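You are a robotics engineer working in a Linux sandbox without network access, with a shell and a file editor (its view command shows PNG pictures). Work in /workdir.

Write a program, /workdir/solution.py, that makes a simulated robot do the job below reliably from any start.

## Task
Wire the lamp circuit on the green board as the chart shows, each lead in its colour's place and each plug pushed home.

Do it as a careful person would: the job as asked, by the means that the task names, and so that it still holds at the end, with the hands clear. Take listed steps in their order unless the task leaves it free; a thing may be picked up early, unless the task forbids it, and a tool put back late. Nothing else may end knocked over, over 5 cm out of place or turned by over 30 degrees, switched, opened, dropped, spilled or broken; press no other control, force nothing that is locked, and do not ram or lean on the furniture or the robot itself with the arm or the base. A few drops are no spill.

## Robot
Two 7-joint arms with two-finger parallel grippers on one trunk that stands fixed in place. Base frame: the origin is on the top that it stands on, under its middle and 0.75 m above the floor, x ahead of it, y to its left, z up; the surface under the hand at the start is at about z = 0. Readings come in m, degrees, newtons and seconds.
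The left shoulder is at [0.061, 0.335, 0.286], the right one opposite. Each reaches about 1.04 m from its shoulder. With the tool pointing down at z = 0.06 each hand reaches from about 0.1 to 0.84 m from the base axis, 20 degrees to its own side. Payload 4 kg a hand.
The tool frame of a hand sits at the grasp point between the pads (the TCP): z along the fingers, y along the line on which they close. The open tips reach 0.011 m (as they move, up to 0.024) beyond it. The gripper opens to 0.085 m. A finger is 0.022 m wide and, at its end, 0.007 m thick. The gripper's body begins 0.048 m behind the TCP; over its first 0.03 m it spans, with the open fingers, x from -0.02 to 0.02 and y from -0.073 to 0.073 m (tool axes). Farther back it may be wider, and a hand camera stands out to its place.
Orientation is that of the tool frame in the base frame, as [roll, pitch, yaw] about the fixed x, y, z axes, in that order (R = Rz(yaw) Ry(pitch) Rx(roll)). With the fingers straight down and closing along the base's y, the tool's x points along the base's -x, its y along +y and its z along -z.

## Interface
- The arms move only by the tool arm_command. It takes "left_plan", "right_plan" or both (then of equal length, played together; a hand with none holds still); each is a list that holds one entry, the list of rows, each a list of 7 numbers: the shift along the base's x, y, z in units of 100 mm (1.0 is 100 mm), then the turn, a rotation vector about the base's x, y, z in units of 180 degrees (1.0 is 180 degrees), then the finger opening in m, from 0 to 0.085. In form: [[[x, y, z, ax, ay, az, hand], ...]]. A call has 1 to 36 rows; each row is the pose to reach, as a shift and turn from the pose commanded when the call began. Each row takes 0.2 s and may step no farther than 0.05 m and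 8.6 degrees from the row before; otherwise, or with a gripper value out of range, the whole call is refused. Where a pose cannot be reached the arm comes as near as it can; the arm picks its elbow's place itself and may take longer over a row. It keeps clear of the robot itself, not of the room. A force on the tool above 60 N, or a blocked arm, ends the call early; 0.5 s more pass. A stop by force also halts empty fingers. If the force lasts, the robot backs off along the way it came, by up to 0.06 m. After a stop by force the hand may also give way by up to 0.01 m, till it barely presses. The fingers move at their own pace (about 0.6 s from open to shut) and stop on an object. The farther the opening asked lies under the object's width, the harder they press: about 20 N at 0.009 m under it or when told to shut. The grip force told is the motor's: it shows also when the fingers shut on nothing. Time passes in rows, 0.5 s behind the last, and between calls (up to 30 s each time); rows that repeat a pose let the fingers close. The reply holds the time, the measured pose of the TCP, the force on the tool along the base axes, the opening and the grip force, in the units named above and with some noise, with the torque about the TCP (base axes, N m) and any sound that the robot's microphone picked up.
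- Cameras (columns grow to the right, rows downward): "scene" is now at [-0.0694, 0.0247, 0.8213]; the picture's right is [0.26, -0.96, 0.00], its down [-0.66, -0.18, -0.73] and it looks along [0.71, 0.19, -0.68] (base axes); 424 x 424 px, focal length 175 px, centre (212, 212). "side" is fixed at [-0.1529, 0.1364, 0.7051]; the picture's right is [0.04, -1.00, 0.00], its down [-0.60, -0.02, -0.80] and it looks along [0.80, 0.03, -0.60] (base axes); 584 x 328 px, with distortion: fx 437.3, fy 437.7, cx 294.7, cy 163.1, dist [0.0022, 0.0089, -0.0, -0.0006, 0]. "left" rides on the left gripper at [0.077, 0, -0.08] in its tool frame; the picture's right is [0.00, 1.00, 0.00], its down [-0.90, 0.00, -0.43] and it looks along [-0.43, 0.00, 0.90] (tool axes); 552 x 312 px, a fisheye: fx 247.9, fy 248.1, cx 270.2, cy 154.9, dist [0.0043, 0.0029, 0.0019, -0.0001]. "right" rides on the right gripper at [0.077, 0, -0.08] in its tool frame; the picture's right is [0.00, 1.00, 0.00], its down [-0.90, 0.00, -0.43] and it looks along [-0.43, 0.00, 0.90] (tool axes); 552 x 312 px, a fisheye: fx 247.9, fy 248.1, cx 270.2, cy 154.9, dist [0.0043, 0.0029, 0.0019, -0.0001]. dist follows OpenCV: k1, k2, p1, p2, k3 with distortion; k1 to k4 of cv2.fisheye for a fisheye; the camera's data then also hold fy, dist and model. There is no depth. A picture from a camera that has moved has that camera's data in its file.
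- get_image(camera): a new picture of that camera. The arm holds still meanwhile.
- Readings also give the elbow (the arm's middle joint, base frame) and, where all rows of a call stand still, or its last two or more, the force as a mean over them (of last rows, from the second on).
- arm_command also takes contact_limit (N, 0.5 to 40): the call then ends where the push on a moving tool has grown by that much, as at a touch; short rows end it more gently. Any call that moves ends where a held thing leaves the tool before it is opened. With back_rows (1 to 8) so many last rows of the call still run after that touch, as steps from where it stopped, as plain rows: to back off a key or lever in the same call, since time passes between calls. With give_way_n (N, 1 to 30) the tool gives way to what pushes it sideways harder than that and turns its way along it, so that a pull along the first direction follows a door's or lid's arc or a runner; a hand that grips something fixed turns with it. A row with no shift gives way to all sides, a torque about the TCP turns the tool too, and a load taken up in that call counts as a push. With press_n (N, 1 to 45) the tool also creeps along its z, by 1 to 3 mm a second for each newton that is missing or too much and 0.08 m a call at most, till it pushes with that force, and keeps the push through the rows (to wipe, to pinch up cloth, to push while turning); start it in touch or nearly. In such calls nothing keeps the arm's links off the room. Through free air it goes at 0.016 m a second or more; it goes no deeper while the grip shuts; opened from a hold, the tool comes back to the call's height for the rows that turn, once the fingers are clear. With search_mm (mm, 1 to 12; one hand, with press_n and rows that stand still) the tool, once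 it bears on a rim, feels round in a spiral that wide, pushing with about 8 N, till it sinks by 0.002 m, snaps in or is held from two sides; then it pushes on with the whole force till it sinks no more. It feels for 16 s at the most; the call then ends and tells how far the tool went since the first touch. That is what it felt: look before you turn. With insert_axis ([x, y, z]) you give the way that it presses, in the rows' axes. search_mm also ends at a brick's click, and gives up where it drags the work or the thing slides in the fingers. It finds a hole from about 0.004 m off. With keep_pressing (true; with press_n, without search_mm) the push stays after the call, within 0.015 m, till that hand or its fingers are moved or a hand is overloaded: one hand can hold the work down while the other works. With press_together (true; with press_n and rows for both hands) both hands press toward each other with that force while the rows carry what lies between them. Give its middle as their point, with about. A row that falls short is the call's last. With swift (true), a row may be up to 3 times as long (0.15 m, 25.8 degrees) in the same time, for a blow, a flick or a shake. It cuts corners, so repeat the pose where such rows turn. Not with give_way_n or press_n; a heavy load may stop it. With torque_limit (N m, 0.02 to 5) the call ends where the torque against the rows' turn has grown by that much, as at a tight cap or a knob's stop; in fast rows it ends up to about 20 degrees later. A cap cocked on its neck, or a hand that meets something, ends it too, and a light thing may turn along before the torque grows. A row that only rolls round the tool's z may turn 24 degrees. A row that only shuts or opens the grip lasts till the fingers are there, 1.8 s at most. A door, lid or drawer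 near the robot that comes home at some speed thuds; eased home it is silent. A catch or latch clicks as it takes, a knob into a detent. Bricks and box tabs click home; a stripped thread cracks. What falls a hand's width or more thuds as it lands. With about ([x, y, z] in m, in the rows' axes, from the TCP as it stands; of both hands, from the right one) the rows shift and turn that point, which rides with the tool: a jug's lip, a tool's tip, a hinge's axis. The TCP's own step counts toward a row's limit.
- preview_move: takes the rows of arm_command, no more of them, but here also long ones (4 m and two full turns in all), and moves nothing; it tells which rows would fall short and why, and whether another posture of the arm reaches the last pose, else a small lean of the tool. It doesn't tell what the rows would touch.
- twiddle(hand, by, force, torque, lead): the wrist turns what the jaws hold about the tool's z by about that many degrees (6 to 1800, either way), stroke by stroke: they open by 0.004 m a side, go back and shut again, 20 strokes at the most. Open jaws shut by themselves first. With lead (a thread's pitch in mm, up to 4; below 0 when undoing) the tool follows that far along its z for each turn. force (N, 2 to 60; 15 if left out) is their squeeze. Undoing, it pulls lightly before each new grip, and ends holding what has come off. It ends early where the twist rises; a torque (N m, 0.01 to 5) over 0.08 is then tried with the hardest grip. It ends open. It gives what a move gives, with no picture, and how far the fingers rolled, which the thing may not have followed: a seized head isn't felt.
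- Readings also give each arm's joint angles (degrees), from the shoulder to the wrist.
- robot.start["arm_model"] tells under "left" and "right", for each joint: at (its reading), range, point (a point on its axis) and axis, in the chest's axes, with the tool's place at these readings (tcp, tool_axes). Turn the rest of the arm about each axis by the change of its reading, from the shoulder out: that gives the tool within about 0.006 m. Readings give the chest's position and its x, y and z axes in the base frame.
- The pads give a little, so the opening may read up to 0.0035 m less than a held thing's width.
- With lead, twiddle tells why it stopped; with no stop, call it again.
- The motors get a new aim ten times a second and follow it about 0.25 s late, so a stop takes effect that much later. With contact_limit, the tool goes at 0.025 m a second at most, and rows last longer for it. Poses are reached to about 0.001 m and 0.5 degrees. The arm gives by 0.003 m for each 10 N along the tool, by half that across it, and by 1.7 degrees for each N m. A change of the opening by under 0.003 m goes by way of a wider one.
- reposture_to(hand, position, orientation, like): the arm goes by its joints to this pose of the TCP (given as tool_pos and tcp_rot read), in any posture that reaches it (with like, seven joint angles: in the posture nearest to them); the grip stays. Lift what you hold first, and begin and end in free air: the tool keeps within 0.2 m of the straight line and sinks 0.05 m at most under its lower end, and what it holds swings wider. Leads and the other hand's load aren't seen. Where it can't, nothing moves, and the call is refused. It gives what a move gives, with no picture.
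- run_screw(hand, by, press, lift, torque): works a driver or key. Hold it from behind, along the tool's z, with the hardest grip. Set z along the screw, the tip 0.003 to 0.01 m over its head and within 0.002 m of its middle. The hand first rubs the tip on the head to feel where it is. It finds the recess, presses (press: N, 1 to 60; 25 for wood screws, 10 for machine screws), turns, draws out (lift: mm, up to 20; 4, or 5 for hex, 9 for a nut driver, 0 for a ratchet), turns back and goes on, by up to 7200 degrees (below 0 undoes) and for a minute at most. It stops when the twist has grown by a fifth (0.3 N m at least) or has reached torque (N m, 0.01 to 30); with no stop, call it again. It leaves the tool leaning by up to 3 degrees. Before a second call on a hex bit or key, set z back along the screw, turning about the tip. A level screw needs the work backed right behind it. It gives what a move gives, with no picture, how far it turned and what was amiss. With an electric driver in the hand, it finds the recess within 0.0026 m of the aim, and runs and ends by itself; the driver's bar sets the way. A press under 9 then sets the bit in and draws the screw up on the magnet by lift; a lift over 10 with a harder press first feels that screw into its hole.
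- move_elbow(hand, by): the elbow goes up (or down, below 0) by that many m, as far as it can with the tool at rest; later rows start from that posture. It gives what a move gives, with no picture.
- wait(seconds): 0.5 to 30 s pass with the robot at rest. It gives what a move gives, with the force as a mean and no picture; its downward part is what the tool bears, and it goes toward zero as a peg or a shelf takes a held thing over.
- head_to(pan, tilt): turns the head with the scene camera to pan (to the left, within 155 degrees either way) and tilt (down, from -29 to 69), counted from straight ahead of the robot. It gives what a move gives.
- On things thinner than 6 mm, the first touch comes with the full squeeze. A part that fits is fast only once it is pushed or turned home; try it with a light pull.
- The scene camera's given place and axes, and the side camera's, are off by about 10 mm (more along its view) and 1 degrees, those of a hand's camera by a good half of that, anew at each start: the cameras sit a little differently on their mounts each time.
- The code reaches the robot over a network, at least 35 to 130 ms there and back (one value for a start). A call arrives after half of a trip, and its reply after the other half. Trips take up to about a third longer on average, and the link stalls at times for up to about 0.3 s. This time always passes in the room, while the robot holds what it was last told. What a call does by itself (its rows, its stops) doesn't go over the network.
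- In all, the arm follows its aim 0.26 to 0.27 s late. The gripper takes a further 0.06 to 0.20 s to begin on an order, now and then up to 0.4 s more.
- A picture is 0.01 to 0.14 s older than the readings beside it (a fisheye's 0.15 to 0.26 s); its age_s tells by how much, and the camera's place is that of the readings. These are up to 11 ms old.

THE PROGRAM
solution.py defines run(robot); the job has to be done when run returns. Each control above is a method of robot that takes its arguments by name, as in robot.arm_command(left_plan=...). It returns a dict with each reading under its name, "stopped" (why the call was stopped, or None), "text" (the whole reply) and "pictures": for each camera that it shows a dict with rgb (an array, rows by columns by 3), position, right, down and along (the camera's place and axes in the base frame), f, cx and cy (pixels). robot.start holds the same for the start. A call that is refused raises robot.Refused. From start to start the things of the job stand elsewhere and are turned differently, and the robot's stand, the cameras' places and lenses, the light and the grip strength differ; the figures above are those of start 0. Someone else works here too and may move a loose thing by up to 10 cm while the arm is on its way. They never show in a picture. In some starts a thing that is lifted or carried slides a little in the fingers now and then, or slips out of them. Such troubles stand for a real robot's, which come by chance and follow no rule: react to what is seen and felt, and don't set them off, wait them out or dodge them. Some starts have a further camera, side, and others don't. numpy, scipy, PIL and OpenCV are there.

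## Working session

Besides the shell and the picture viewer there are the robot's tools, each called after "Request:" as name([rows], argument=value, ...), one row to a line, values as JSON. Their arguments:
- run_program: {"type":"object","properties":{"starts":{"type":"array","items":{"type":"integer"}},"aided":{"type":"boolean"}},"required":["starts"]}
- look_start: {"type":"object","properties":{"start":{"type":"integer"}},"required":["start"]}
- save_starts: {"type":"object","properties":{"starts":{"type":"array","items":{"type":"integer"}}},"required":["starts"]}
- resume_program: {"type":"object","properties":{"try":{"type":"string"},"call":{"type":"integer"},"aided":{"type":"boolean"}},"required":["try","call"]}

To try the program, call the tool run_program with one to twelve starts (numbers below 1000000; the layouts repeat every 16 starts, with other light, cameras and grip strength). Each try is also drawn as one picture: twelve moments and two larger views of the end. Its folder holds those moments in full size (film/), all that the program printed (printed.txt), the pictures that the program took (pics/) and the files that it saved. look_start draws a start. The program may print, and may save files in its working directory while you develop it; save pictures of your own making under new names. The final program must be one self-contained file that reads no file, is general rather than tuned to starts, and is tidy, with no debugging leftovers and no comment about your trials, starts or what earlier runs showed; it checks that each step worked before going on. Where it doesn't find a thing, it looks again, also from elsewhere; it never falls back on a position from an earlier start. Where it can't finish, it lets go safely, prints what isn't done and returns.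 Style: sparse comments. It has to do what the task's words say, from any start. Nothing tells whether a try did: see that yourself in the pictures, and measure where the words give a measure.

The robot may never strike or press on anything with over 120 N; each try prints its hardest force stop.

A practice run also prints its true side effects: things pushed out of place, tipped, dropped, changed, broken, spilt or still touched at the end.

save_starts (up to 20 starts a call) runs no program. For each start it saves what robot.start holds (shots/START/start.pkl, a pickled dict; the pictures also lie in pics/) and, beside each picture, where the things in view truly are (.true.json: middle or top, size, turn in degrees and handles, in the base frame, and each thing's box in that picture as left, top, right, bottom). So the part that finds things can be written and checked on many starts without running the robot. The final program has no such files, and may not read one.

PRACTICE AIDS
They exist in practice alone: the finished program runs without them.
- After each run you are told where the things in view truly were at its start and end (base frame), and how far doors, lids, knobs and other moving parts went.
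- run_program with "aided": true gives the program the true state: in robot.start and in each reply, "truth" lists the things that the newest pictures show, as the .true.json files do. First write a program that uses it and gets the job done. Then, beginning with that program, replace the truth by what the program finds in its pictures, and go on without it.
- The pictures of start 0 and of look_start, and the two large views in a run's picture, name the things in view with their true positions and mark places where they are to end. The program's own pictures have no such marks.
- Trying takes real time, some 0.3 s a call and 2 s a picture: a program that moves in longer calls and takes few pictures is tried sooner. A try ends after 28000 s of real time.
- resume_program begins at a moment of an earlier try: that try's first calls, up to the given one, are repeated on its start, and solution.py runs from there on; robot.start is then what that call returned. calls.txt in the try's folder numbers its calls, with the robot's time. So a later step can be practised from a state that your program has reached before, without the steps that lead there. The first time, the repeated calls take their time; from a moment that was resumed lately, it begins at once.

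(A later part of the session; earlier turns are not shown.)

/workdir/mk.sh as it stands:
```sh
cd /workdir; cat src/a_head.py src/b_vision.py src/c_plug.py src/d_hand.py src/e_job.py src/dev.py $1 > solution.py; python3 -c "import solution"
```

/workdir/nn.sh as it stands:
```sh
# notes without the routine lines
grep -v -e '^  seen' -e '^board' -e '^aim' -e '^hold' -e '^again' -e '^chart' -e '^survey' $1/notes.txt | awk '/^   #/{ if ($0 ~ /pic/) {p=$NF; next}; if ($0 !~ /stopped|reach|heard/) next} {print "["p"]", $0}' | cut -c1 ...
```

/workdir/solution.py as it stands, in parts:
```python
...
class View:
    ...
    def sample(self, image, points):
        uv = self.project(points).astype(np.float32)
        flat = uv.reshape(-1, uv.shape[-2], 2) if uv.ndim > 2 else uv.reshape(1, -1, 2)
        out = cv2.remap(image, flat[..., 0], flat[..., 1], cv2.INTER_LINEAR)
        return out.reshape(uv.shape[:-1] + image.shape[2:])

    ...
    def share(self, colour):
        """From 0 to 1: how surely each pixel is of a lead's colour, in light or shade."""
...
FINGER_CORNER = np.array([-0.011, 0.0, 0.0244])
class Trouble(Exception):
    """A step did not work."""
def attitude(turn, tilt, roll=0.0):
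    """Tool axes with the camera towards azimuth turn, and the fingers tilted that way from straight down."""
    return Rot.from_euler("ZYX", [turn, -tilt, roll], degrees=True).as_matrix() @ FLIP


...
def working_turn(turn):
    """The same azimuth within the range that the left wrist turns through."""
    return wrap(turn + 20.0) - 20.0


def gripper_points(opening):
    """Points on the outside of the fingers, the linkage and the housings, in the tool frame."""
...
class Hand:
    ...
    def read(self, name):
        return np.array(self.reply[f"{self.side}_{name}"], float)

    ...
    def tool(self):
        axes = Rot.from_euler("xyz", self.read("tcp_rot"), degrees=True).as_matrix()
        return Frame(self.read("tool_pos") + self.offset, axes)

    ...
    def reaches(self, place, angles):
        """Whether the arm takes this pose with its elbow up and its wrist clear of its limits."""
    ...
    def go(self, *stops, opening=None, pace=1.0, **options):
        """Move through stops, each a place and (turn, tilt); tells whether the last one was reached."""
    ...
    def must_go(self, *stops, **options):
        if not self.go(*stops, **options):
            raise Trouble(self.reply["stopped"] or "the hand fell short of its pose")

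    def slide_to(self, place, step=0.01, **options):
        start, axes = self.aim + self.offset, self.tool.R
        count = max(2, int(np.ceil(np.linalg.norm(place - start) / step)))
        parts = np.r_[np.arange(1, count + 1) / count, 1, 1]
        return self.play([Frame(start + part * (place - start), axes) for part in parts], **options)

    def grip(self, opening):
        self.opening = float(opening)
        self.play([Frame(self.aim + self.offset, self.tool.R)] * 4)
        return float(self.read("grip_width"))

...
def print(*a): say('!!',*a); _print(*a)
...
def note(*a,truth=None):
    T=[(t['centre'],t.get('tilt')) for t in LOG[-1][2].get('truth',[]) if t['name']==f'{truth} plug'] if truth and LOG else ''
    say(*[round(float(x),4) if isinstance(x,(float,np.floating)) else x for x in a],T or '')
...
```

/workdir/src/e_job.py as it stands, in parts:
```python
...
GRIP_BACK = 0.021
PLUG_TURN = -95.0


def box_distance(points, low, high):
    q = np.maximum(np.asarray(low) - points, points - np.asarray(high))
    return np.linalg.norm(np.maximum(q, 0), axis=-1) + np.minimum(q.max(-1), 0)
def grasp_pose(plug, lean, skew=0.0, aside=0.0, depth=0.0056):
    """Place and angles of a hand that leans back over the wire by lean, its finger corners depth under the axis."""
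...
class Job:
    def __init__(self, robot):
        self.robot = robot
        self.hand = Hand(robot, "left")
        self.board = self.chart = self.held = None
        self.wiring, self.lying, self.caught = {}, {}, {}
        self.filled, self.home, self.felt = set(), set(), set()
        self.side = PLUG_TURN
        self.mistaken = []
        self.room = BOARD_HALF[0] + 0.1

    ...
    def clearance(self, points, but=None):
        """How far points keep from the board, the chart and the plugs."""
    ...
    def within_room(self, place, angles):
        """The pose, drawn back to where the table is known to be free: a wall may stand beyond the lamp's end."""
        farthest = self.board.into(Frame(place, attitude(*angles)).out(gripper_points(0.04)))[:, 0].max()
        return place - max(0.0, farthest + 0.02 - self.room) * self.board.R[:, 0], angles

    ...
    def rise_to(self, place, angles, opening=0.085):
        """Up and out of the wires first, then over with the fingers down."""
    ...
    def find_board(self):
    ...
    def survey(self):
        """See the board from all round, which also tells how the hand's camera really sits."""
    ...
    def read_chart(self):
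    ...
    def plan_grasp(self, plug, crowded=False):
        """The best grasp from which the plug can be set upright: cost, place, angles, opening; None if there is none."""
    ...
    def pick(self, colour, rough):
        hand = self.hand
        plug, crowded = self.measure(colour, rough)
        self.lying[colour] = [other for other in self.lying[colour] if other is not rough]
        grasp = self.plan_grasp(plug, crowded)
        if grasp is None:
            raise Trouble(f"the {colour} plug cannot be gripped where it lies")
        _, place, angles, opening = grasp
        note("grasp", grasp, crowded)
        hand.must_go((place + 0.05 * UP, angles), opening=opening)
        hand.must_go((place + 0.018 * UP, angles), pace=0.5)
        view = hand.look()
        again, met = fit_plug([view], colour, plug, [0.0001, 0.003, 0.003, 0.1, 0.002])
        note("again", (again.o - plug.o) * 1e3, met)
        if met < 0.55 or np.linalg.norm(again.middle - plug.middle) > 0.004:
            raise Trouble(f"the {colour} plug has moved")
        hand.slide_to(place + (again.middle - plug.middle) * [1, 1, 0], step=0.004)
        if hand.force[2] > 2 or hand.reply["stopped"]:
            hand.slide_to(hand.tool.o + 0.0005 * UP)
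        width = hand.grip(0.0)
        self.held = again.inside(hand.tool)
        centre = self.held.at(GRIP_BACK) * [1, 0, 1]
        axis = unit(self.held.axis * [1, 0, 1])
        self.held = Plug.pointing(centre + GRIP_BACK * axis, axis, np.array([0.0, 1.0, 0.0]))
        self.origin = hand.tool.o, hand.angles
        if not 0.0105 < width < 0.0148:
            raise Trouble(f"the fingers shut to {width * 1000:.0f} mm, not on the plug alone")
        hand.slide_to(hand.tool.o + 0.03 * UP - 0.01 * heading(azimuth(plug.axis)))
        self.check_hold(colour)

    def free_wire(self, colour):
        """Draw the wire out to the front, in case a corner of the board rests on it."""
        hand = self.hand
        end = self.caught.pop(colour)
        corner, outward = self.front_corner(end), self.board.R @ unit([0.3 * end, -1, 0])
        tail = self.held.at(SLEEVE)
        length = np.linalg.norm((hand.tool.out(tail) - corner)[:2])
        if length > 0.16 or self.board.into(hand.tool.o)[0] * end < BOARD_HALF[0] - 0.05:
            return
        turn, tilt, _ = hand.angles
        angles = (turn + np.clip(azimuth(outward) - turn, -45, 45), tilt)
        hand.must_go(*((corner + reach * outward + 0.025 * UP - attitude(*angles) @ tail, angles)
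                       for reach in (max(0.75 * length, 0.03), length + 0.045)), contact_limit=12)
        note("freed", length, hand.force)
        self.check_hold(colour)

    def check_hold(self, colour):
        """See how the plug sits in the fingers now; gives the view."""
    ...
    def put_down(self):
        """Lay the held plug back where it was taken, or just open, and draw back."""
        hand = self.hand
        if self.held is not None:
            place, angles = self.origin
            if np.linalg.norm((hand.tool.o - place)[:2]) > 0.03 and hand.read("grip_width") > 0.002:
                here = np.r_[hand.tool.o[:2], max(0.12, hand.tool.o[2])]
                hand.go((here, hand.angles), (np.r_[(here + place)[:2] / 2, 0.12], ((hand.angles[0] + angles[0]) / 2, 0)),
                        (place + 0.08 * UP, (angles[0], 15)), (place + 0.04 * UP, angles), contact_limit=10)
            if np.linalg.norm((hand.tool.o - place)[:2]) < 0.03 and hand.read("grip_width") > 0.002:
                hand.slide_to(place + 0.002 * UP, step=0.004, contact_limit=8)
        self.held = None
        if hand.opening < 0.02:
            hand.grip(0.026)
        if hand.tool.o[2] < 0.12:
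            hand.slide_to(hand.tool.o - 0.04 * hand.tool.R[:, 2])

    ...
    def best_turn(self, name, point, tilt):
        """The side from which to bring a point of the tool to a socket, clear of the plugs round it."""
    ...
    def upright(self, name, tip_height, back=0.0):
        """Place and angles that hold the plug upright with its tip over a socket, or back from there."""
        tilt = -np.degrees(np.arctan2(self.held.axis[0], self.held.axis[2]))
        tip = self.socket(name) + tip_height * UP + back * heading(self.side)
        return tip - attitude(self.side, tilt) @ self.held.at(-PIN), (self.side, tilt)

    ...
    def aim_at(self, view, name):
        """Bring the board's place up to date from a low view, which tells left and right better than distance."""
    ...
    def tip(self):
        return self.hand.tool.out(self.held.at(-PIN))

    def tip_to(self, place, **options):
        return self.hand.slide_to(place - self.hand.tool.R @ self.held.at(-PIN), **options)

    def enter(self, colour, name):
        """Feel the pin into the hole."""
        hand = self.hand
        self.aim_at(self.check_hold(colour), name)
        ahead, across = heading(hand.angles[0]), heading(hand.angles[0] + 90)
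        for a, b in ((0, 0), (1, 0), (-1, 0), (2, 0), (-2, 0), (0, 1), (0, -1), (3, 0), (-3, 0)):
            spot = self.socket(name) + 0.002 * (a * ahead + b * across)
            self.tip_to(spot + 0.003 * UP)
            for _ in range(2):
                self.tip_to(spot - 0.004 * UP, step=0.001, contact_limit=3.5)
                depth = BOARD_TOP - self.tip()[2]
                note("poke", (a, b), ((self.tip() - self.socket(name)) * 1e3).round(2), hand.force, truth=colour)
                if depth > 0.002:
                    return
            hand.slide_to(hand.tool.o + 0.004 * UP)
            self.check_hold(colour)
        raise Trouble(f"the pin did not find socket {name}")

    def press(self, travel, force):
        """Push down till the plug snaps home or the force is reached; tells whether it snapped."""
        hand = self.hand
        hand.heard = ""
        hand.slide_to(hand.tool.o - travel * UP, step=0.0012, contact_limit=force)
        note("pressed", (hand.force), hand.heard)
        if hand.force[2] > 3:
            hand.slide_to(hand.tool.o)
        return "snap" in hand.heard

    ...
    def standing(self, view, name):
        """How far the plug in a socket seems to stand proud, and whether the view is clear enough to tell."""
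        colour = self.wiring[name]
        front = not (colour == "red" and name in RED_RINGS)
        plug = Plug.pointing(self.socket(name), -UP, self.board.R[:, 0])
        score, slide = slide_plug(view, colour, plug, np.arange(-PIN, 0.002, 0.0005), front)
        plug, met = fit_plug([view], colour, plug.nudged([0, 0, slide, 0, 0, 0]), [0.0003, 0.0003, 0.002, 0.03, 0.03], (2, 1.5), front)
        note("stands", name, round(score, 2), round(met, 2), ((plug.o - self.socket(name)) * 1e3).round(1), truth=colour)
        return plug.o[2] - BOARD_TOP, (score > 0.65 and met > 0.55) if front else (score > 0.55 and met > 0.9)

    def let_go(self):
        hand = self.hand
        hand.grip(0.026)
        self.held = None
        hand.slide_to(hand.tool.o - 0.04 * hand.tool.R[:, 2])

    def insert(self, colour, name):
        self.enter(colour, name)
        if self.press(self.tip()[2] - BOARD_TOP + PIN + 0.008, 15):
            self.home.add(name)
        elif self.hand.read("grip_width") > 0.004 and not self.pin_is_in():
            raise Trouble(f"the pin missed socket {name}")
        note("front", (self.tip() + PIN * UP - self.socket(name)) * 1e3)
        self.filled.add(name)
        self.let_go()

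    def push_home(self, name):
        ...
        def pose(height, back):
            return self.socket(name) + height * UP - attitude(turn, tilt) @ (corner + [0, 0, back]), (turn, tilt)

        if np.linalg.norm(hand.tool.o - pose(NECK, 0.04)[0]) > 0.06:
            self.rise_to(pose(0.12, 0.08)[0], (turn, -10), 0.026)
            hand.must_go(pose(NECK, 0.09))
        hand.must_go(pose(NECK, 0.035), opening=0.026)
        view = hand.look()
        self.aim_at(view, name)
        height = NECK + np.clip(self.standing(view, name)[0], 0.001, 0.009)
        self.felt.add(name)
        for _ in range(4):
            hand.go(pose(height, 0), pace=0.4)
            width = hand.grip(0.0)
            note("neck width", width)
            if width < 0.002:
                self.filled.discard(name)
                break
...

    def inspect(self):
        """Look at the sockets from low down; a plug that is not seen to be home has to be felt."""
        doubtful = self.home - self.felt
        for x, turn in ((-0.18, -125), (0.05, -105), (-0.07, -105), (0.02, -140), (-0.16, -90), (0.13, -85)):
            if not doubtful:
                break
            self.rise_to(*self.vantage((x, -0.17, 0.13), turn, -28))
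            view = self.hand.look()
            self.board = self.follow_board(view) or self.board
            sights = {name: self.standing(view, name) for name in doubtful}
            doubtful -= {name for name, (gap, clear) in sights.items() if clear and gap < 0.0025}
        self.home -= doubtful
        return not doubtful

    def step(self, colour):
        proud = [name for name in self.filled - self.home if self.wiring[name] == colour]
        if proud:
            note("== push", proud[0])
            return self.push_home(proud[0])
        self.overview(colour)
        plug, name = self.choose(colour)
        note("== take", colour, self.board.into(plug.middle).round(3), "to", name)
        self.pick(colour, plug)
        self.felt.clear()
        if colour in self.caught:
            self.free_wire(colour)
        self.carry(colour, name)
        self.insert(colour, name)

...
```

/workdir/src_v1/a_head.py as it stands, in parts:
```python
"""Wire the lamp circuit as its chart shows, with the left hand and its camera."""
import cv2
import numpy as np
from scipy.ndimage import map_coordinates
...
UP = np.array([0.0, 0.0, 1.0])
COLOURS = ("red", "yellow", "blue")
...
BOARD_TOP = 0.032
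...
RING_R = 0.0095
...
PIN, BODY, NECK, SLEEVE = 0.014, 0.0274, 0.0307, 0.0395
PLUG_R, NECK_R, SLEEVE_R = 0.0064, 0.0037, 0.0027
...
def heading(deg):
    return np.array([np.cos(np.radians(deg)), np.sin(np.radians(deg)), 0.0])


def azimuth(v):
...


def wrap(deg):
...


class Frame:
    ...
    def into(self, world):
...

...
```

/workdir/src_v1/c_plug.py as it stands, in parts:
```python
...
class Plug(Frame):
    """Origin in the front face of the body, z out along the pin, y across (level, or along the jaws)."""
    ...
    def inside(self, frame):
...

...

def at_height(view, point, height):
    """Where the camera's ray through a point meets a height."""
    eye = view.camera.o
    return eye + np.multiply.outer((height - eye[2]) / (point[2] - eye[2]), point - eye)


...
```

View /workdir/v.png

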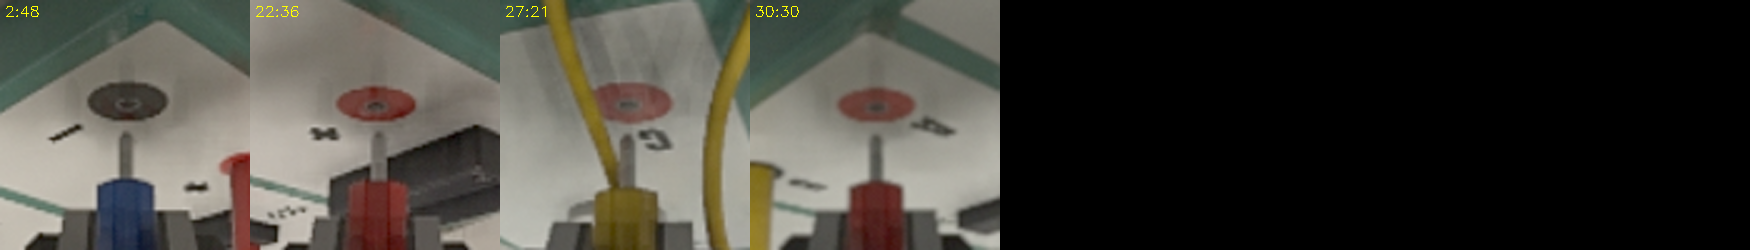

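```bash
cd /workdir && cat > ed.py <<'E'
def edit(p,pairs):
    s=open(p).read()
    for a,b in pairs:
        if isinstance(a,tuple):
            i=s.index(a[0]); j=s.index(a[1],i); s=s[:i]+b+s[j:]
        else:
            assert s.count(a)==1,(s.count(a),a); s=s.replace(a,b)
    open(p,'w').write(s)
E
python3 - <<'E'
from ed import edit
edit('src/e_job.py',[
("self.filled, self.home, self.felt = set(), set(), set()","self.filled, self.snapped, self.home, self.checked = set(), set(), set(), set()"),
("self.board = self.chart = self.held = None","self.board = self.chart = self.held = self.lay_pose = None"),
("self.origin = hand.tool.o, hand.angles","self.lay_pose = hand.tool.o, hand.angles"),
("place, angles = self.origin\n","place, angles = self.lay_pose\n"),
("""PLUG_TURN = -95.0
""","""PLUG_TURN = -95.0
# Where to feel for a hole, ahead and across from the aim; the hand's camera judges distance less well than direction.
POKES = sorted(((0.0013 * i - 0.0005, 0.0015 * (j + i % 2 / 2)) for i in range(-4, 5) for j in range(-2, 3)),
               key=lambda spot: np.hypot(spot[0] + 0.0005, 1.7 * spot[1]))[:21]
"""),
("""        if grasp is None:
            raise Trouble(f"the {colour} plug cannot be gripped where it lies")
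""","""        if grasp is None:
            self.shift(colour, plug)
            raise Trouble(f"the {colour} plug lay awkwardly")
"""),
("""    def free_wire(self, colour):""","""    def free_spot(self, colour, near):
        \"\"\"How a plug of this lead could lie in front of the board, slack and easy to take.\"\"\"
        ends = [self.socket(name) for name in self.filled if self.wiring[name] == colour]
        other_end = (ends + [plug.middle for plug in self.lying[colour]] + [self.board.o])[0]
        options = []
        for middle in self.board.out([(x, y, PLUG_R - BOARD_TOP) for x in np.linspace(-0.24, 0.18, 8) for y in (-0.15, -0.2)]):
            axis = heading(azimuth(middle - other_end))
            plug = Plug.pointing(middle + BODY / 2 * axis, axis)
            cost = abs(np.linalg.norm(middle - other_end) - 0.25) + 0.2 * np.linalg.norm(middle - near)
            options.append((cost + 4 * max(0.0, 0.045 - self.clearance(middle[None])), plug))
        plugs = [plug for _, plug in sorted(options, key=lambda option: option[0])]
        return next((plug for plug in plugs if self.plan_grasp(plug)), plugs[0])

    def shift(self, colour, plug):
        \"\"\"Take a plug from above, any way round that fits, to lay it elsewhere.\"\"\"
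        hand, options = self.hand, []
        for skew, opening, cost in ((0, 0.024, 0), (25, 0.032, 2), (-25, 0.032, 2), (90, 0.064, 5)):
            for flip, tilt, aside in product((0, 180), (0, 15, -15), (0, 0.009, -0.009)):
                angles = (working_turn(azimuth(plug.axis) + skew + flip), tilt)
                points = gripper_points(opening) @ attitude(*angles).T
                place = plug.middle + aside * heading(angles[0]) - attitude(*angles) @ [0, 0, FINGER_CORNER[2]]
                place[2] = max(plug.middle[2] - 0.005, 0.001) - points[:, 2].min()
                gap = self.clearance(place + points, plug) + 0.005 * (plug.middle[2] > BOARD_TOP)
                if gap > 0.0005 and hand.reaches(place, angles) and hand.reaches(place + 0.08 * UP, angles):
                    options.append((cost + abs(tilt) / 30 + abs(aside) * 80 + max(0.0, 0.005 - gap) * 600
                                    + abs(angles[0] - PLUG_TURN) / 500, place, angles, opening, skew, flip))
        if not options:
            raise Trouble(f"the {colour} plug cannot be gripped where it lies")
        _, place, (turn, tilt), opening, skew, flip = min(options, key=lambda option: option[0])
        note("shift", place, turn, tilt, opening, skew, flip)
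        self.rise_to(np.r_[place[:2], 0.2], (turn, 0), opening)
        hand.must_go((place + 0.03 * UP, (turn, tilt)))
        hand.slide_to(place, step=0.004, contact_limit=5)
        if hand.grip(0.0) < 0.002:
            return
        spot = self.free_spot(colour, plug.middle)
        pointing = azimuth(plug.axis) if skew == 90 else turn + flip
        angles = (np.clip(turn + wrap(azimuth(spot.axis) - pointing), -190, 150), tilt)
        self.held = plug.inside(hand.tool)
        self.lay_pose = spot.middle + 0.002 * UP - attitude(*angles) @ self.held.middle, angles

    def free_wire(self, colour):"""),
("""            if np.linalg.norm((hand.tool.o - place)[:2]) > 0.03 and hand.read("grip_width") > 0.002:
                here = np.r_[hand.tool.o[:2], max(0.12, hand.tool.o[2])]
                hand.go((here, hand.angles), (np.r_[(here + place)[:2] / 2, 0.12], ((hand.angles[0] + angles[0]) / 2, 0)),
                        (place + 0.08 * UP, (angles[0], 15)), (place + 0.04 * UP, angles), contact_limit=10)
""","""            away = np.linalg.norm((hand.tool.o - place)[:2]) > 0.03 or abs(hand.angles[0] - angles[0]) > 20
            if away and hand.read("grip_width") > 0.002:
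                here = np.r_[hand.tool.o[:2], max(0.12, hand.tool.o[2])]
                hand.go((here, hand.angles), (np.r_[(here + place)[:2] / 2, 0.12], ((hand.angles[0] + angles[0]) / 2, 0)),
                        (np.r_[place[:2], 0.11], (angles[0], min(angles[1], 15))), (place + 0.04 * UP, angles), contact_limit=8)
"""),
("""            hand.grip(0.026)
        if hand.tool.o[2] < 0.12:""","""            hand.grip(min(hand.read("grip_width") + 0.014, 0.085))
        if hand.tool.o[2] < 0.12:"""),
(("    def enter(self, colour, name):","    def press(self, travel"),'''    def wire_across(self, view, name):
        """Whether a wire shows where the plug's body is to sit."""
        socket = self.socket(name)
        points = socket + np.array([r * heading(a) + z * UP for r in (0.003, 0.006, 0.008)
                                    for a in range(0, 360, 10) for z in (0.002, 0.006, 0.01)])
        on_ring = np.linalg.norm(at_height(view, points.T, BOARD_TOP) - socket, axis=1) < RING_R + 0.003
        shares = [(view.sample(view.share(colour), points) > 0.5) & ~(on_ring & (colour == "red")) for colour in COLOURS]
        note("across", np.mean(shares, 1))
        return np.mean(shares, 1).max() > 0.025

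    def clear_socket(self, colour, name):
        """Swing the plug out and back till no wire lies across the socket; gives the last view."""
        view = self.check_hold(colour)
        for aside, back in ((0.07, 0), (-0.07, 0), (0.07, -0.05), (-0.07, -0.05)):
            if not self.wire_across(view, name):
                break
            place, angles = self.upright(name, 0.06)
            out = self.within_room(place + aside * heading(self.side + 90) + back * heading(self.side), angles)
            self.hand.go((place, angles), out, contact_limit=3)
            self.hand.go((place, angles), self.upright(name, 0.008), contact_limit=5)
            view = self.check_hold(colour)
        return view

    def enter(self, colour, name):
        """Feel the pin into the hole."""
        hand = self.hand
        self.aim_at(self.clear_socket(colour, name), name)
        for ahead, across in POKES:
            spot = self.socket(name) + ahead * heading(self.side) + across * heading(self.side + 90)
            self.tip_to(spot + 0.003 * UP)
            for _ in range(2):
                self.tip_to(spot - 0.004 * UP, step=0.001, contact_limit=3.5)
                note("poke", (round(ahead * 1e3, 1), round(across * 1e3, 1)), ((self.tip() - self.socket(name)) * 1e3).round(2), hand.force, truth=colour)
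                if self.tip()[2] < BOARD_TOP - 0.002:
                    return
            hand.slide_to(hand.tool.o + 0.004 * UP)
            self.check_hold(colour)
        raise Trouble(f"the pin did not find socket {name}")

'''),
('''"""How far the plug in a socket seems to stand proud, and whether the view is clear enough to tell."""''','''"""How far the plug in a socket seems to stand proud, and whether it is clearly seen to be home."""'''),
("""        return plug.o[2] - BOARD_TOP, (score > 0.65 and met > 0.55) if front else (score > 0.55 and met > 0.9)
""","""        gap = plug.o[2] - BOARD_TOP
        if front:
            return gap, score > 0.65 and met > 0.55 and abs(gap) < 0.0015
        return gap, score > 0.55 and met > 0.9 and abs(gap) < 0.0023
"""),
("""        if self.press(self.tip()[2] - BOARD_TOP + PIN + 0.008, 15):
            self.home.add(name)
""","""        self.snapped.discard(name)
        if self.press(self.tip()[2] - BOARD_TOP + PIN + 0.008, 15):
            self.snapped.add(name)
            self.home.add(name)
"""),
(("        height = NECK + np.clip(self.standing","    def inspect(self):"),'''        gap, seen_home = self.standing(view, name)
        height = NECK + np.clip(gap, 0.001, 0.009)
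        for _ in range(0 if seen_home else 4):
            hand.go(pose(height, 0), pace=0.4)
            width = hand.grip(0.0)
            note("neck width", width)
            if width < 0.002:
                self.filled.discard(name)
                break
            if 0.0045 < width < 0.0095:
                if self.press(height - NECK + 0.012, 20):
                    self.snapped.add(name)
                note("corner", hand.tool.out(corner)[2] - BOARD_TOP)
                seen_home = name in self.snapped and hand.tool.out(corner)[2] - BOARD_TOP < NECK + 0.004
                break
            height += 0.004 if width > 0.007 else -0.005
            hand.grip(0.026)
        self.let_go()
        if seen_home:
            self.home.add(name)
            self.checked.add(name)
            return
        if name in self.filled:
            self.unplug(name)
        raise Trouble(f"no plug went home in socket {name}")

    def unplug(self, name):
        """Draw out a plug that will not go home, as when a wire lies under it."""
        hand, colour = self.hand, self.wiring[name]
        self.filled.discard(name)
        spot = self.free_spot(colour, self.socket(name))
        place, angles = self.lay_pose = grasp_pose(spot, 50)
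        self.held = spot.inside(Frame(place, attitude(*angles)))
        self.side = self.best_turn(name, self.held.o, -40)
        place, angles = self.upright(name, 0.003 - PIN)
        note("unplug", name, self.board.into(spot.middle))
        hand.go((place - 0.04 * attitude(*angles)[:, 2], angles), opening=0.026)
        hand.go((place, angles), pace=0.4)
        if hand.grip(0.0) < 0.01 or not hand.slide_to(place + 0.025 * UP, step=0.002, contact_limit=14):
            self.filled.add(name)
            self.let_go()

'''),
("doubtful = self.home - self.felt","doubtful = self.home - self.checked"),
("""            sights = {name: self.standing(view, name) for name in doubtful}
            doubtful -= {name for name, (gap, clear) in sights.items() if clear and gap < 0.0025}
""","""            doubtful = {name for name in doubtful if not self.standing(view, name)[1]}
"""),
("self.felt.clear()","self.checked.clear()"),
])
edit('src/a_head.py',[("import cv2\n","from itertools import product\n\nimport cv2\n")])
edit('src/c_plug.py',[('''def at_height(view, point, height):
    """Where the camera's ray through a point meets a height."""
    eye = view.camera.o
    return eye + np.multiply.outer((height - eye[2]) / (point[2] - eye[2]), point - eye)
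''','''def at_height(view, points, heights):
    """Where the camera's rays through points meet heights."""
    eye = view.camera.o
    return eye + np.asarray((heights - eye[2]) / (points[..., 2] - eye[2]))[..., None] * (points - eye)
''')])
edit('src/e_job.py',[("at_height(view, points.T, BOARD_TOP)","at_height(view, points, BOARD_TOP)")])
E
cat > src/exp6.py <<'E'

def work(self):
    Hand(self.robot, "right").go((np.array([0.36, -0.33, 0.3]), (180, 0)))
    self.find_board(); self.survey(); self.read_chart()
    real=Job.clear_socket; n=0
    for i in range(8):
        if self.home>={'B','C'}: break
        Job.clear_socket=real if (i>=2 or MODE) else (lambda s,c,n: s.check_hold(c))
        try: self.step('yellow')
        except Trouble as t: print(t); self.put_down()
    self.inspect()
MODE=0
Job.work=work
E
sh mk.sh src/exp6.py; python3 -c "
from solution import *
from builtins import print
print(np.round(np.array(POKES)*1e3,1).tolist())"
```

```text
[[-0.5, 0.0], [-1.8, -0.8], [-1.8, 0.8], [0.8, -0.8], [0.8, 0.8], [-0.5, -1.5], [-0.5, 1.5], [-3.1, 0.0], [2.1, 0.0], [-3.1, -1.5], [-3.1, 1.5], [2.1, -1.5], [2.1, 1.5], [-1.8, -2.3], [-1.8, 2.3], [0.8, -2.3], [0.8, 2.3], [-4.4, -0.8], [-4.4, 0.8], [3.4, -0.8], [3.4, 0.8]]
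```

Request:
run_program(starts=[27], aided=true)

```text
start 27: the program ran to its end; ended at 152 s after 66 calls; force stops 0; side effects: none; picture: runs/015_start27/film.png
truly, at the start (base frame, m): red lead middle [0.741, 0.347, 0.003]; red plug middle [0.579, 0.212, 0.006], turned 143.0 degrees; red plug middle [0.895, 0.491, 0.006], turned -66.0 degrees; yellow lead middle [0.683, 0.291, 0.003]; yellow plug middle [0.554, 0.123, 0.006], turned -90.0 degrees; yellow plug middle [0.81, 0.46, 0.006], turned -99.0 degrees; blue lead middle [0.646, 0.391, 0.003]; blue plug middle [0.52, 0.221, 0.006], turned -122.0 degrees; blue plug middle [0.772, 0.562, 0.006], turned -59.0 degrees; wiring chart middle [0.399, 0.598, 0.133], turned 45.0 degrees; slide switch middle [0.484, 0.431, 0.044], slid to 0.0 (shut 0.0, open 0.014); circuit board middle [0.512, 0.42, 0.033], turned 46.0 degrees
truly, at the end (base frame, m): red lead middle [0.685, 0.388, 0.011]; red plug middle [0.589, 0.216, 0.006], turned -12.0 degrees; red plug middle [0.864, 0.47, 0.006], turned 97.0 degrees; yellow lead middle [0.606, 0.394, 0.047]; yellow plug middle [0.573, 0.396, 0.045], turned -95.0 degrees; yellow plug middle [0.603, 0.44, 0.045], turned 124.0 degrees; blue lead middle [0.646, 0.391, 0.003]; blue plug middle [0.52, 0.221, 0.006], turned -122.0 degrees; blue plug middle [0.772, 0.562, 0.006], turned -59.0 degrees; slide switch middle [0.484, 0.431, 0.044], slid to 0.0 (shut 0.0, open 0.014); circuit board middle [0.512, 0.42, 0.033], turned 46.0 degrees; wiring chart middle [0.399, 0.598, 0.133], turned 45.0 degrees
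truly, parts that move: slide switch slides from 0 (shut) to 14 (open) mm: 0 at the start, 0 to 0 on the way, 0 at the end
Not done: no plug is home in +, -, A, D.
```

```bash
cd /workdir && sh nn.sh runs/015_start27 150
```

```text
[5] == take yellow [-0.186 -0.238 -0.026] to B 
[7] measured 1.0 0.98 [0.5545 0.1242 0.0067] -0.2114 [([0.554, 0.123, 0.006], 90), ([0.81, 0.46, 0.006], 90)]
[7] grasp (0.0, array([0.5661, 0.1395, 0.0249]), (-127.28644603657878, 50.0), 0.03) False 
[12] poke (-0.5, 0.0) [ 0.39  0.84 -3.35] [-0.44  0.09  2.02] [([0.573, 0.395, 0.067], 1), ([0.812, 0.462, 0.006], 90)]
[12]    #33 87.9 arm_ l {'contact_limit': 15} [0.5717, 0.3771, 0.0645] [-95 -40   0] F [-4.67, -0.25, 15.88] w 0.0127 26.7 q [  8  53 -16  91  58  67 
[12] pressed [-4.67 -0.25 15.88] snap 
[12] front [0.2895 0.7997 0.0561] 
[13] == take yellow [ 0.245 -0.182 -0.026] to C 
[15] measured 1.0 0.97 [0.8114 0.4628 0.0065] 0.3265 [([0.573, 0.396, 0.045], 0), ([0.811, 0.463, 0.007], 90)]
[15] grasp (0.0, array([0.8003, 0.4472, 0.0249]), (54.63817212122916, 50.0), 0.03) False 
[20] poke (-0.5, 0.0) [ 0.13  1.02 -3.17] [0.76 0.92 1.98] [([0.573, 0.396, 0.045], 0), ([0.602, 0.439, 0.067], 0)]
[20]    #60 141.7 arm_ l {'contact_limit': 15} [0.6121, 0.4241, 0.0637] [-60 -41   0] F [-3.25, -0.19, 14.37] w 0.0132 26.6 q [  3  68 -11  52  40  92
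[20] pressed [-3.25 -0.19 14.37] snap 
[20] front [0.056  1.3315 0.4337] 
[21] stands C 0.81 0.89 [ 0.1 -0.  -0. ] [([0.573, 0.396, 0.045], 0), ([0.603, 0.44, 0.045], 0)]
[21] stands B 0.84 1.0 [ 0. -0.  0.] [([0.573, 0.396, 0.045], 0), ([0.603, 0.44, 0.045], 0)]
[21] !! Not done: no plug is home in +, -, A, D.
```

```bash
cd /workdir && cat mk.sh && wc -l src/*.py && cat src/a_head.py src/d_hand.py
```

```text
cd /workdir; cat src/a_head.py src/b_vision.py src/c_plug.py src/d_hand.py src/e_job.py src/dev.py $1 > solution.py; python3 -c "import solution"
   76 src/a_head.py
  222 src/b_vision.py
  151 src/c_plug.py
  152 src/d_hand.py
   42 src/dev.py
  673 src/e_job.py
   49 src/exp1.py
   22 src/exp2.py
   22 src/exp3.py
   36 src/exp4.py
   18 src/exp5.py
   13 src/exp6.py
 1476 total
"""Wire the lamp circuit as its chart shows, with the left hand and its camera."""
from itertools import product

import cv2
import numpy as np
from scipy.ndimage import map_coordinates
from scipy.optimize import least_squares
from scipy.spatial.transform import Rotation as Rot

UP = np.array([0.0, 0.0, 1.0])
COLOURS = ("red", "yellow", "blue")

# The board, in its own frame: x from the cells to the lamp, y to the back (m).
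BOARD_HALF = np.array([0.17, 0.09])
BOARD_TOP = 0.032
PANELS = ((-0.1627, -0.0681), (-0.0597, 0.0468), (0.0554, 0.1627))
PANEL_HALF = 0.0827
SOCKETS = {"+": (-0.135, -0.012), "-": (-0.135, -0.064), "A": (-0.035, -0.060),
           "B": (0.025, -0.060), "C": (0.078, -0.050), "D": (0.135, -0.050)}
RED_RINGS = "+AC"
RING_R = 0.0095
# Cell holder, switch and lamp: x, y, half length, half width, height over the board.
PARTS = ((-0.116, 0.031, 0.033, 0.019, 0.016), (-0.005, 0.029, 0.019, 0.010, 0.015),
         (0.110, 0.026, 0.018, 0.018, 0.036))

# The chart is a tent card with a drawing of the board on its front.
CHART_HALF, CHART_DEPTH, CHART_HEIGHT = 0.21, 0.193, 0.265
CHART_LEAN = 30.0
DRAWING_HEIGHT, DRAWING_SCALE = 0.147, 1.08

# A plug is placed by the middle of its body's front face; lengths run back from there.
PIN, BODY, NECK, SLEEVE = 0.014, 0.0274, 0.0307, 0.0395
PLUG_R, NECK_R, SLEEVE_R = 0.0064, 0.0037, 0.0027

CAMERA_AT = np.array([0.077, 0.0, -0.0802])


def unit(v):
    v = np.asarray(v, float)
    return v / np.linalg.norm(v, axis=-1, keepdims=True)


def heading(deg):
    return np.array([np.cos(np.radians(deg)), np.sin(np.radians(deg)), 0.0])


def azimuth(v):
    return float(np.degrees(np.arctan2(v[1], v[0])))


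def wrap(deg):
    return (deg + 180.0) % 360.0 - 180.0


class Frame:
    def __init__(self, origin, axes):
        self.o, self.R = np.asarray(origin, float), np.asarray(axes, float)

    @classmethod
    def level(cls, x, y, z, yaw):
        return cls([x, y, z], Rot.from_euler("z", yaw, degrees=True).as_matrix())

    @property
    def yaw(self):
        return azimuth(self.R[:, 0])

    def out(self, local):
        return np.asarray(local, float) @ self.R.T + self.o

    def into(self, world):
        return (np.asarray(world, float) - self.o) @ self.R

    def nudged(self, d):
        return Frame(self.out(d[:3]), self.R @ Rot.from_rotvec(d[3:6]).as_matrix())


# ---------------------------------------------------------------- the arm

FLIP = np.diag([1.0, -1.0, -1.0])
UPPER_ARM, FOREARM, WRIST_TO_TCP = 0.4208, 0.3143, 0.3095
FINGER_CORNER = np.array([-0.011, 0.0, 0.0244])


class Trouble(Exception):
    """A step did not work."""


def attitude(turn, tilt, roll=0.0):
    """Tool axes with the camera towards azimuth turn, and the fingers tilted that way from straight down."""
    return Rot.from_euler("ZYX", [turn, -tilt, roll], degrees=True).as_matrix() @ FLIP


def angles_of(axes):
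    return Rot.from_matrix(axes @ FLIP).as_euler("ZYX", degrees=True) * [1, -1, 1]


def working_turn(turn):
    """The same azimuth within the range that the left wrist turns through."""
    return wrap(turn + 20.0) - 20.0


def gripper_points(opening):
    """Points on the outside of the fingers, the linkage and the housings, in the tool frame."""
    half = opening / 2
    sections = [(0.011, half + 0.0075, 0.0244), (0.011, half + 0.0135, 0.016), (0.011, half + 0.0135, 0.004),
                (0.013, half + 0.0135, -0.008), (0.014, half + 0.0145, -0.02), (0.014, half + 0.026, -0.032),
                (0.02, half + 0.039, -0.048), (0.02, 0.068, -0.072), (0.038, 0.038, -0.105), (0.047, 0.047, -0.16)]
    points = [(i * x, j * y, z) for x, y, z in sections for i in (-1, 0, 1) for j in (-1, 1)]
    points += [(i * 0.011, j * half, z) for i in (-1, 0, 1) for j in (-1, 1) for z in (0.0244, 0.012)]
    points += [(x, y, z) for x in (-0.056, 0.065, 0.099) for y in (-0.02, 0, 0.02) for z in (-0.084, -0.123)]
    return np.array(points)


class Hand:
    def __init__(self, robot, side):
        self.robot, self.side, self.reply = robot, side, robot.start
        self.opening = float(np.clip(self.read("grip_width"), 0, 0.085))
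        self.shoulder = np.array(robot.start["chest position"]) + robot.start["arm_model"][side]["point"][1]
        self.turn = 180.0
        self.offset = np.zeros(3)
        self.mount = np.zeros(6)
        self.aim = self.read("tool_pos")
        self.heard = ""

    def read(self, name):
        return np.array(self.reply[f"{self.side}_{name}"], float)

    @property
    def tool(self):
        axes = Rot.from_euler("xyz", self.read("tcp_rot"), degrees=True).as_matrix()
        return Frame(self.read("tool_pos") + self.offset, axes)

    @property
    def angles(self):
        turn, tilt, roll = angles_of(self.tool.R)
        return np.array([self.turn + wrap(turn - self.turn), tilt, roll])

    @property
    def force(self):
        return self.read("mean force" if f"{self.side}_mean force" in self.reply else "wrist_force")

    def reaches(self, place, angles):
        """Whether the arm takes this pose with its elbow up and its wrist clear of its limits."""
        fingers = attitude(*angles)[:, 2]
        span = place - WRIST_TO_TCP * fingers - self.shoulder
        length = np.linalg.norm(span)
        if not 0.3 < length < 0.72:
            return False
        along = (length ** 2 + UPPER_ARM ** 2 - FOREARM ** 2) / (2 * length)
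        elbow = along * unit(span) + np.sqrt(UPPER_ARM ** 2 - along ** 2) * unit(UP - span * span[2] / length ** 2)
        bend = np.degrees(np.arccos(unit(span - elbow) @ fingers))
        return bend < 111 and abs(angles[0] - azimuth(span)) < 160

    def look(self):
        view = View(self.robot.get_image(camera=self.side)["pictures"][self.side], self.mount)
        # The camera's given place tells the hand's place more truly than the TCP reading does.
        self.offset = self.offset + view.given.o - self.tool.out(CAMERA_AT)
        return view

    def took(self, reply):
        self.reply = reply
        self.heard += str(reply.get("heard", ""))
        self.turn += wrap(angles_of(self.tool.R)[0] - self.turn)

    def play(self, poses, **options):
        """Run poses as rows; tells whether they ran to their end."""
        axes = self.tool.R
        for i in range(0, len(poses), 24):
            part = poses[i:i + 24]
            rows = [[*map(float, (pose.o - self.offset - self.aim) * 10),
                     *map(float, Rot.from_matrix(pose.R @ axes.T).as_rotvec() / np.pi), self.opening] for pose in part]
            self.took(self.robot.arm_command(**{f"{self.side}_plan": [rows]}, **options))
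            self.aim, axes = part[-1].o - self.offset, part[-1].R
            off = self.read("tool_pos") - self.aim
            if self.reply["stopped"] or any("out of reach" in key for key in self.reply) or np.linalg.norm(off) > 0.02:
                self.aim = self.read("tool_pos")
                return False
        if np.linalg.norm(self.force) < 2:
            self.aim = self.aim + 0.3 * off
        return True

    def go(self, *stops, opening=None, pace=1.0, **options):
        """Move through stops, each a place and (turn, tilt); tells whether the last one was reached."""
        if opening is not None:
            self.opening = float(opening)
        path = np.array([np.r_[self.aim + self.offset, self.angles]] + [np.r_[p, angles, 0.0][:6] for p, angles in stops])
        steps = np.diff(path, axis=0)
        effort = np.maximum(np.linalg.norm(steps[:, :3], axis=1) / 0.04, np.linalg.norm(steps[:, 3:], axis=1) / 6.5)
        marks = np.r_[0, np.cumsum(effort / pace + 1e-9)]
        count = int(np.ceil(marks[-1])) + 2
        speed = np.minimum(np.minimum(np.arange(1, count + 1), np.arange(count, 0, -1)), 3.0)
        times = np.r_[np.cumsum(speed) / speed.sum(), 1, 1] * marks[-1]
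        track = np.column_stack([np.interp(times, marks, column) for column in path.T])
        poses = [Frame(row[:3], attitude(*row[3:])) for row in track]
        self.play(poses, **options)
        askew = np.degrees(Rot.from_matrix(self.tool.R @ poses[-1].R.T).magnitude())
        return np.linalg.norm(self.tool.o - poses[-1].o) < 0.005 and askew < 2.5

    def must_go(self, *stops, **options):
        if not self.go(*stops, **options):
            raise Trouble(self.reply["stopped"] or "the hand fell short of its pose")

    def slide_to(self, place, step=0.01, **options):
        start, axes = self.aim + self.offset, self.tool.R
        count = max(2, int(np.ceil(np.linalg.norm(place - start) / step)))
        parts = np.r_[np.arange(1, count + 1) / count, 1, 1]
        return self.play([Frame(start + part * (place - start), axes) for part in parts], **options)

    def grip(self, opening):
        self.opening = float(opening)
        self.play([Frame(self.aim + self.offset, self.tool.R)] * 4)
        return float(self.read("grip_width"))

    def straighten(self):
        """In free air with the fingers down: bring the elbow back up and the wrist back to its usual side."""
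        joints = self.read("joint angles")
        if abs(joints[2]) < 35 and abs(joints[4]) < 45 and joints[5] > 0:
            return
        swing = azimuth(self.tool.o - self.shoulder)
        like = [-swing, 35.0, 0.0, 70.0, 0.0, 75.0, float(np.clip(swing - self.angles[0], -170, 170))]
        try:
            self.took(self.robot.reposture_to(hand=self.side, position=self.read("tool_pos").tolist(),
                                              orientation=self.read("tcp_rot").tolist(), like=like))
        except self.robot.Refused:
            return
        self.aim = self.read("tool_pos")
```

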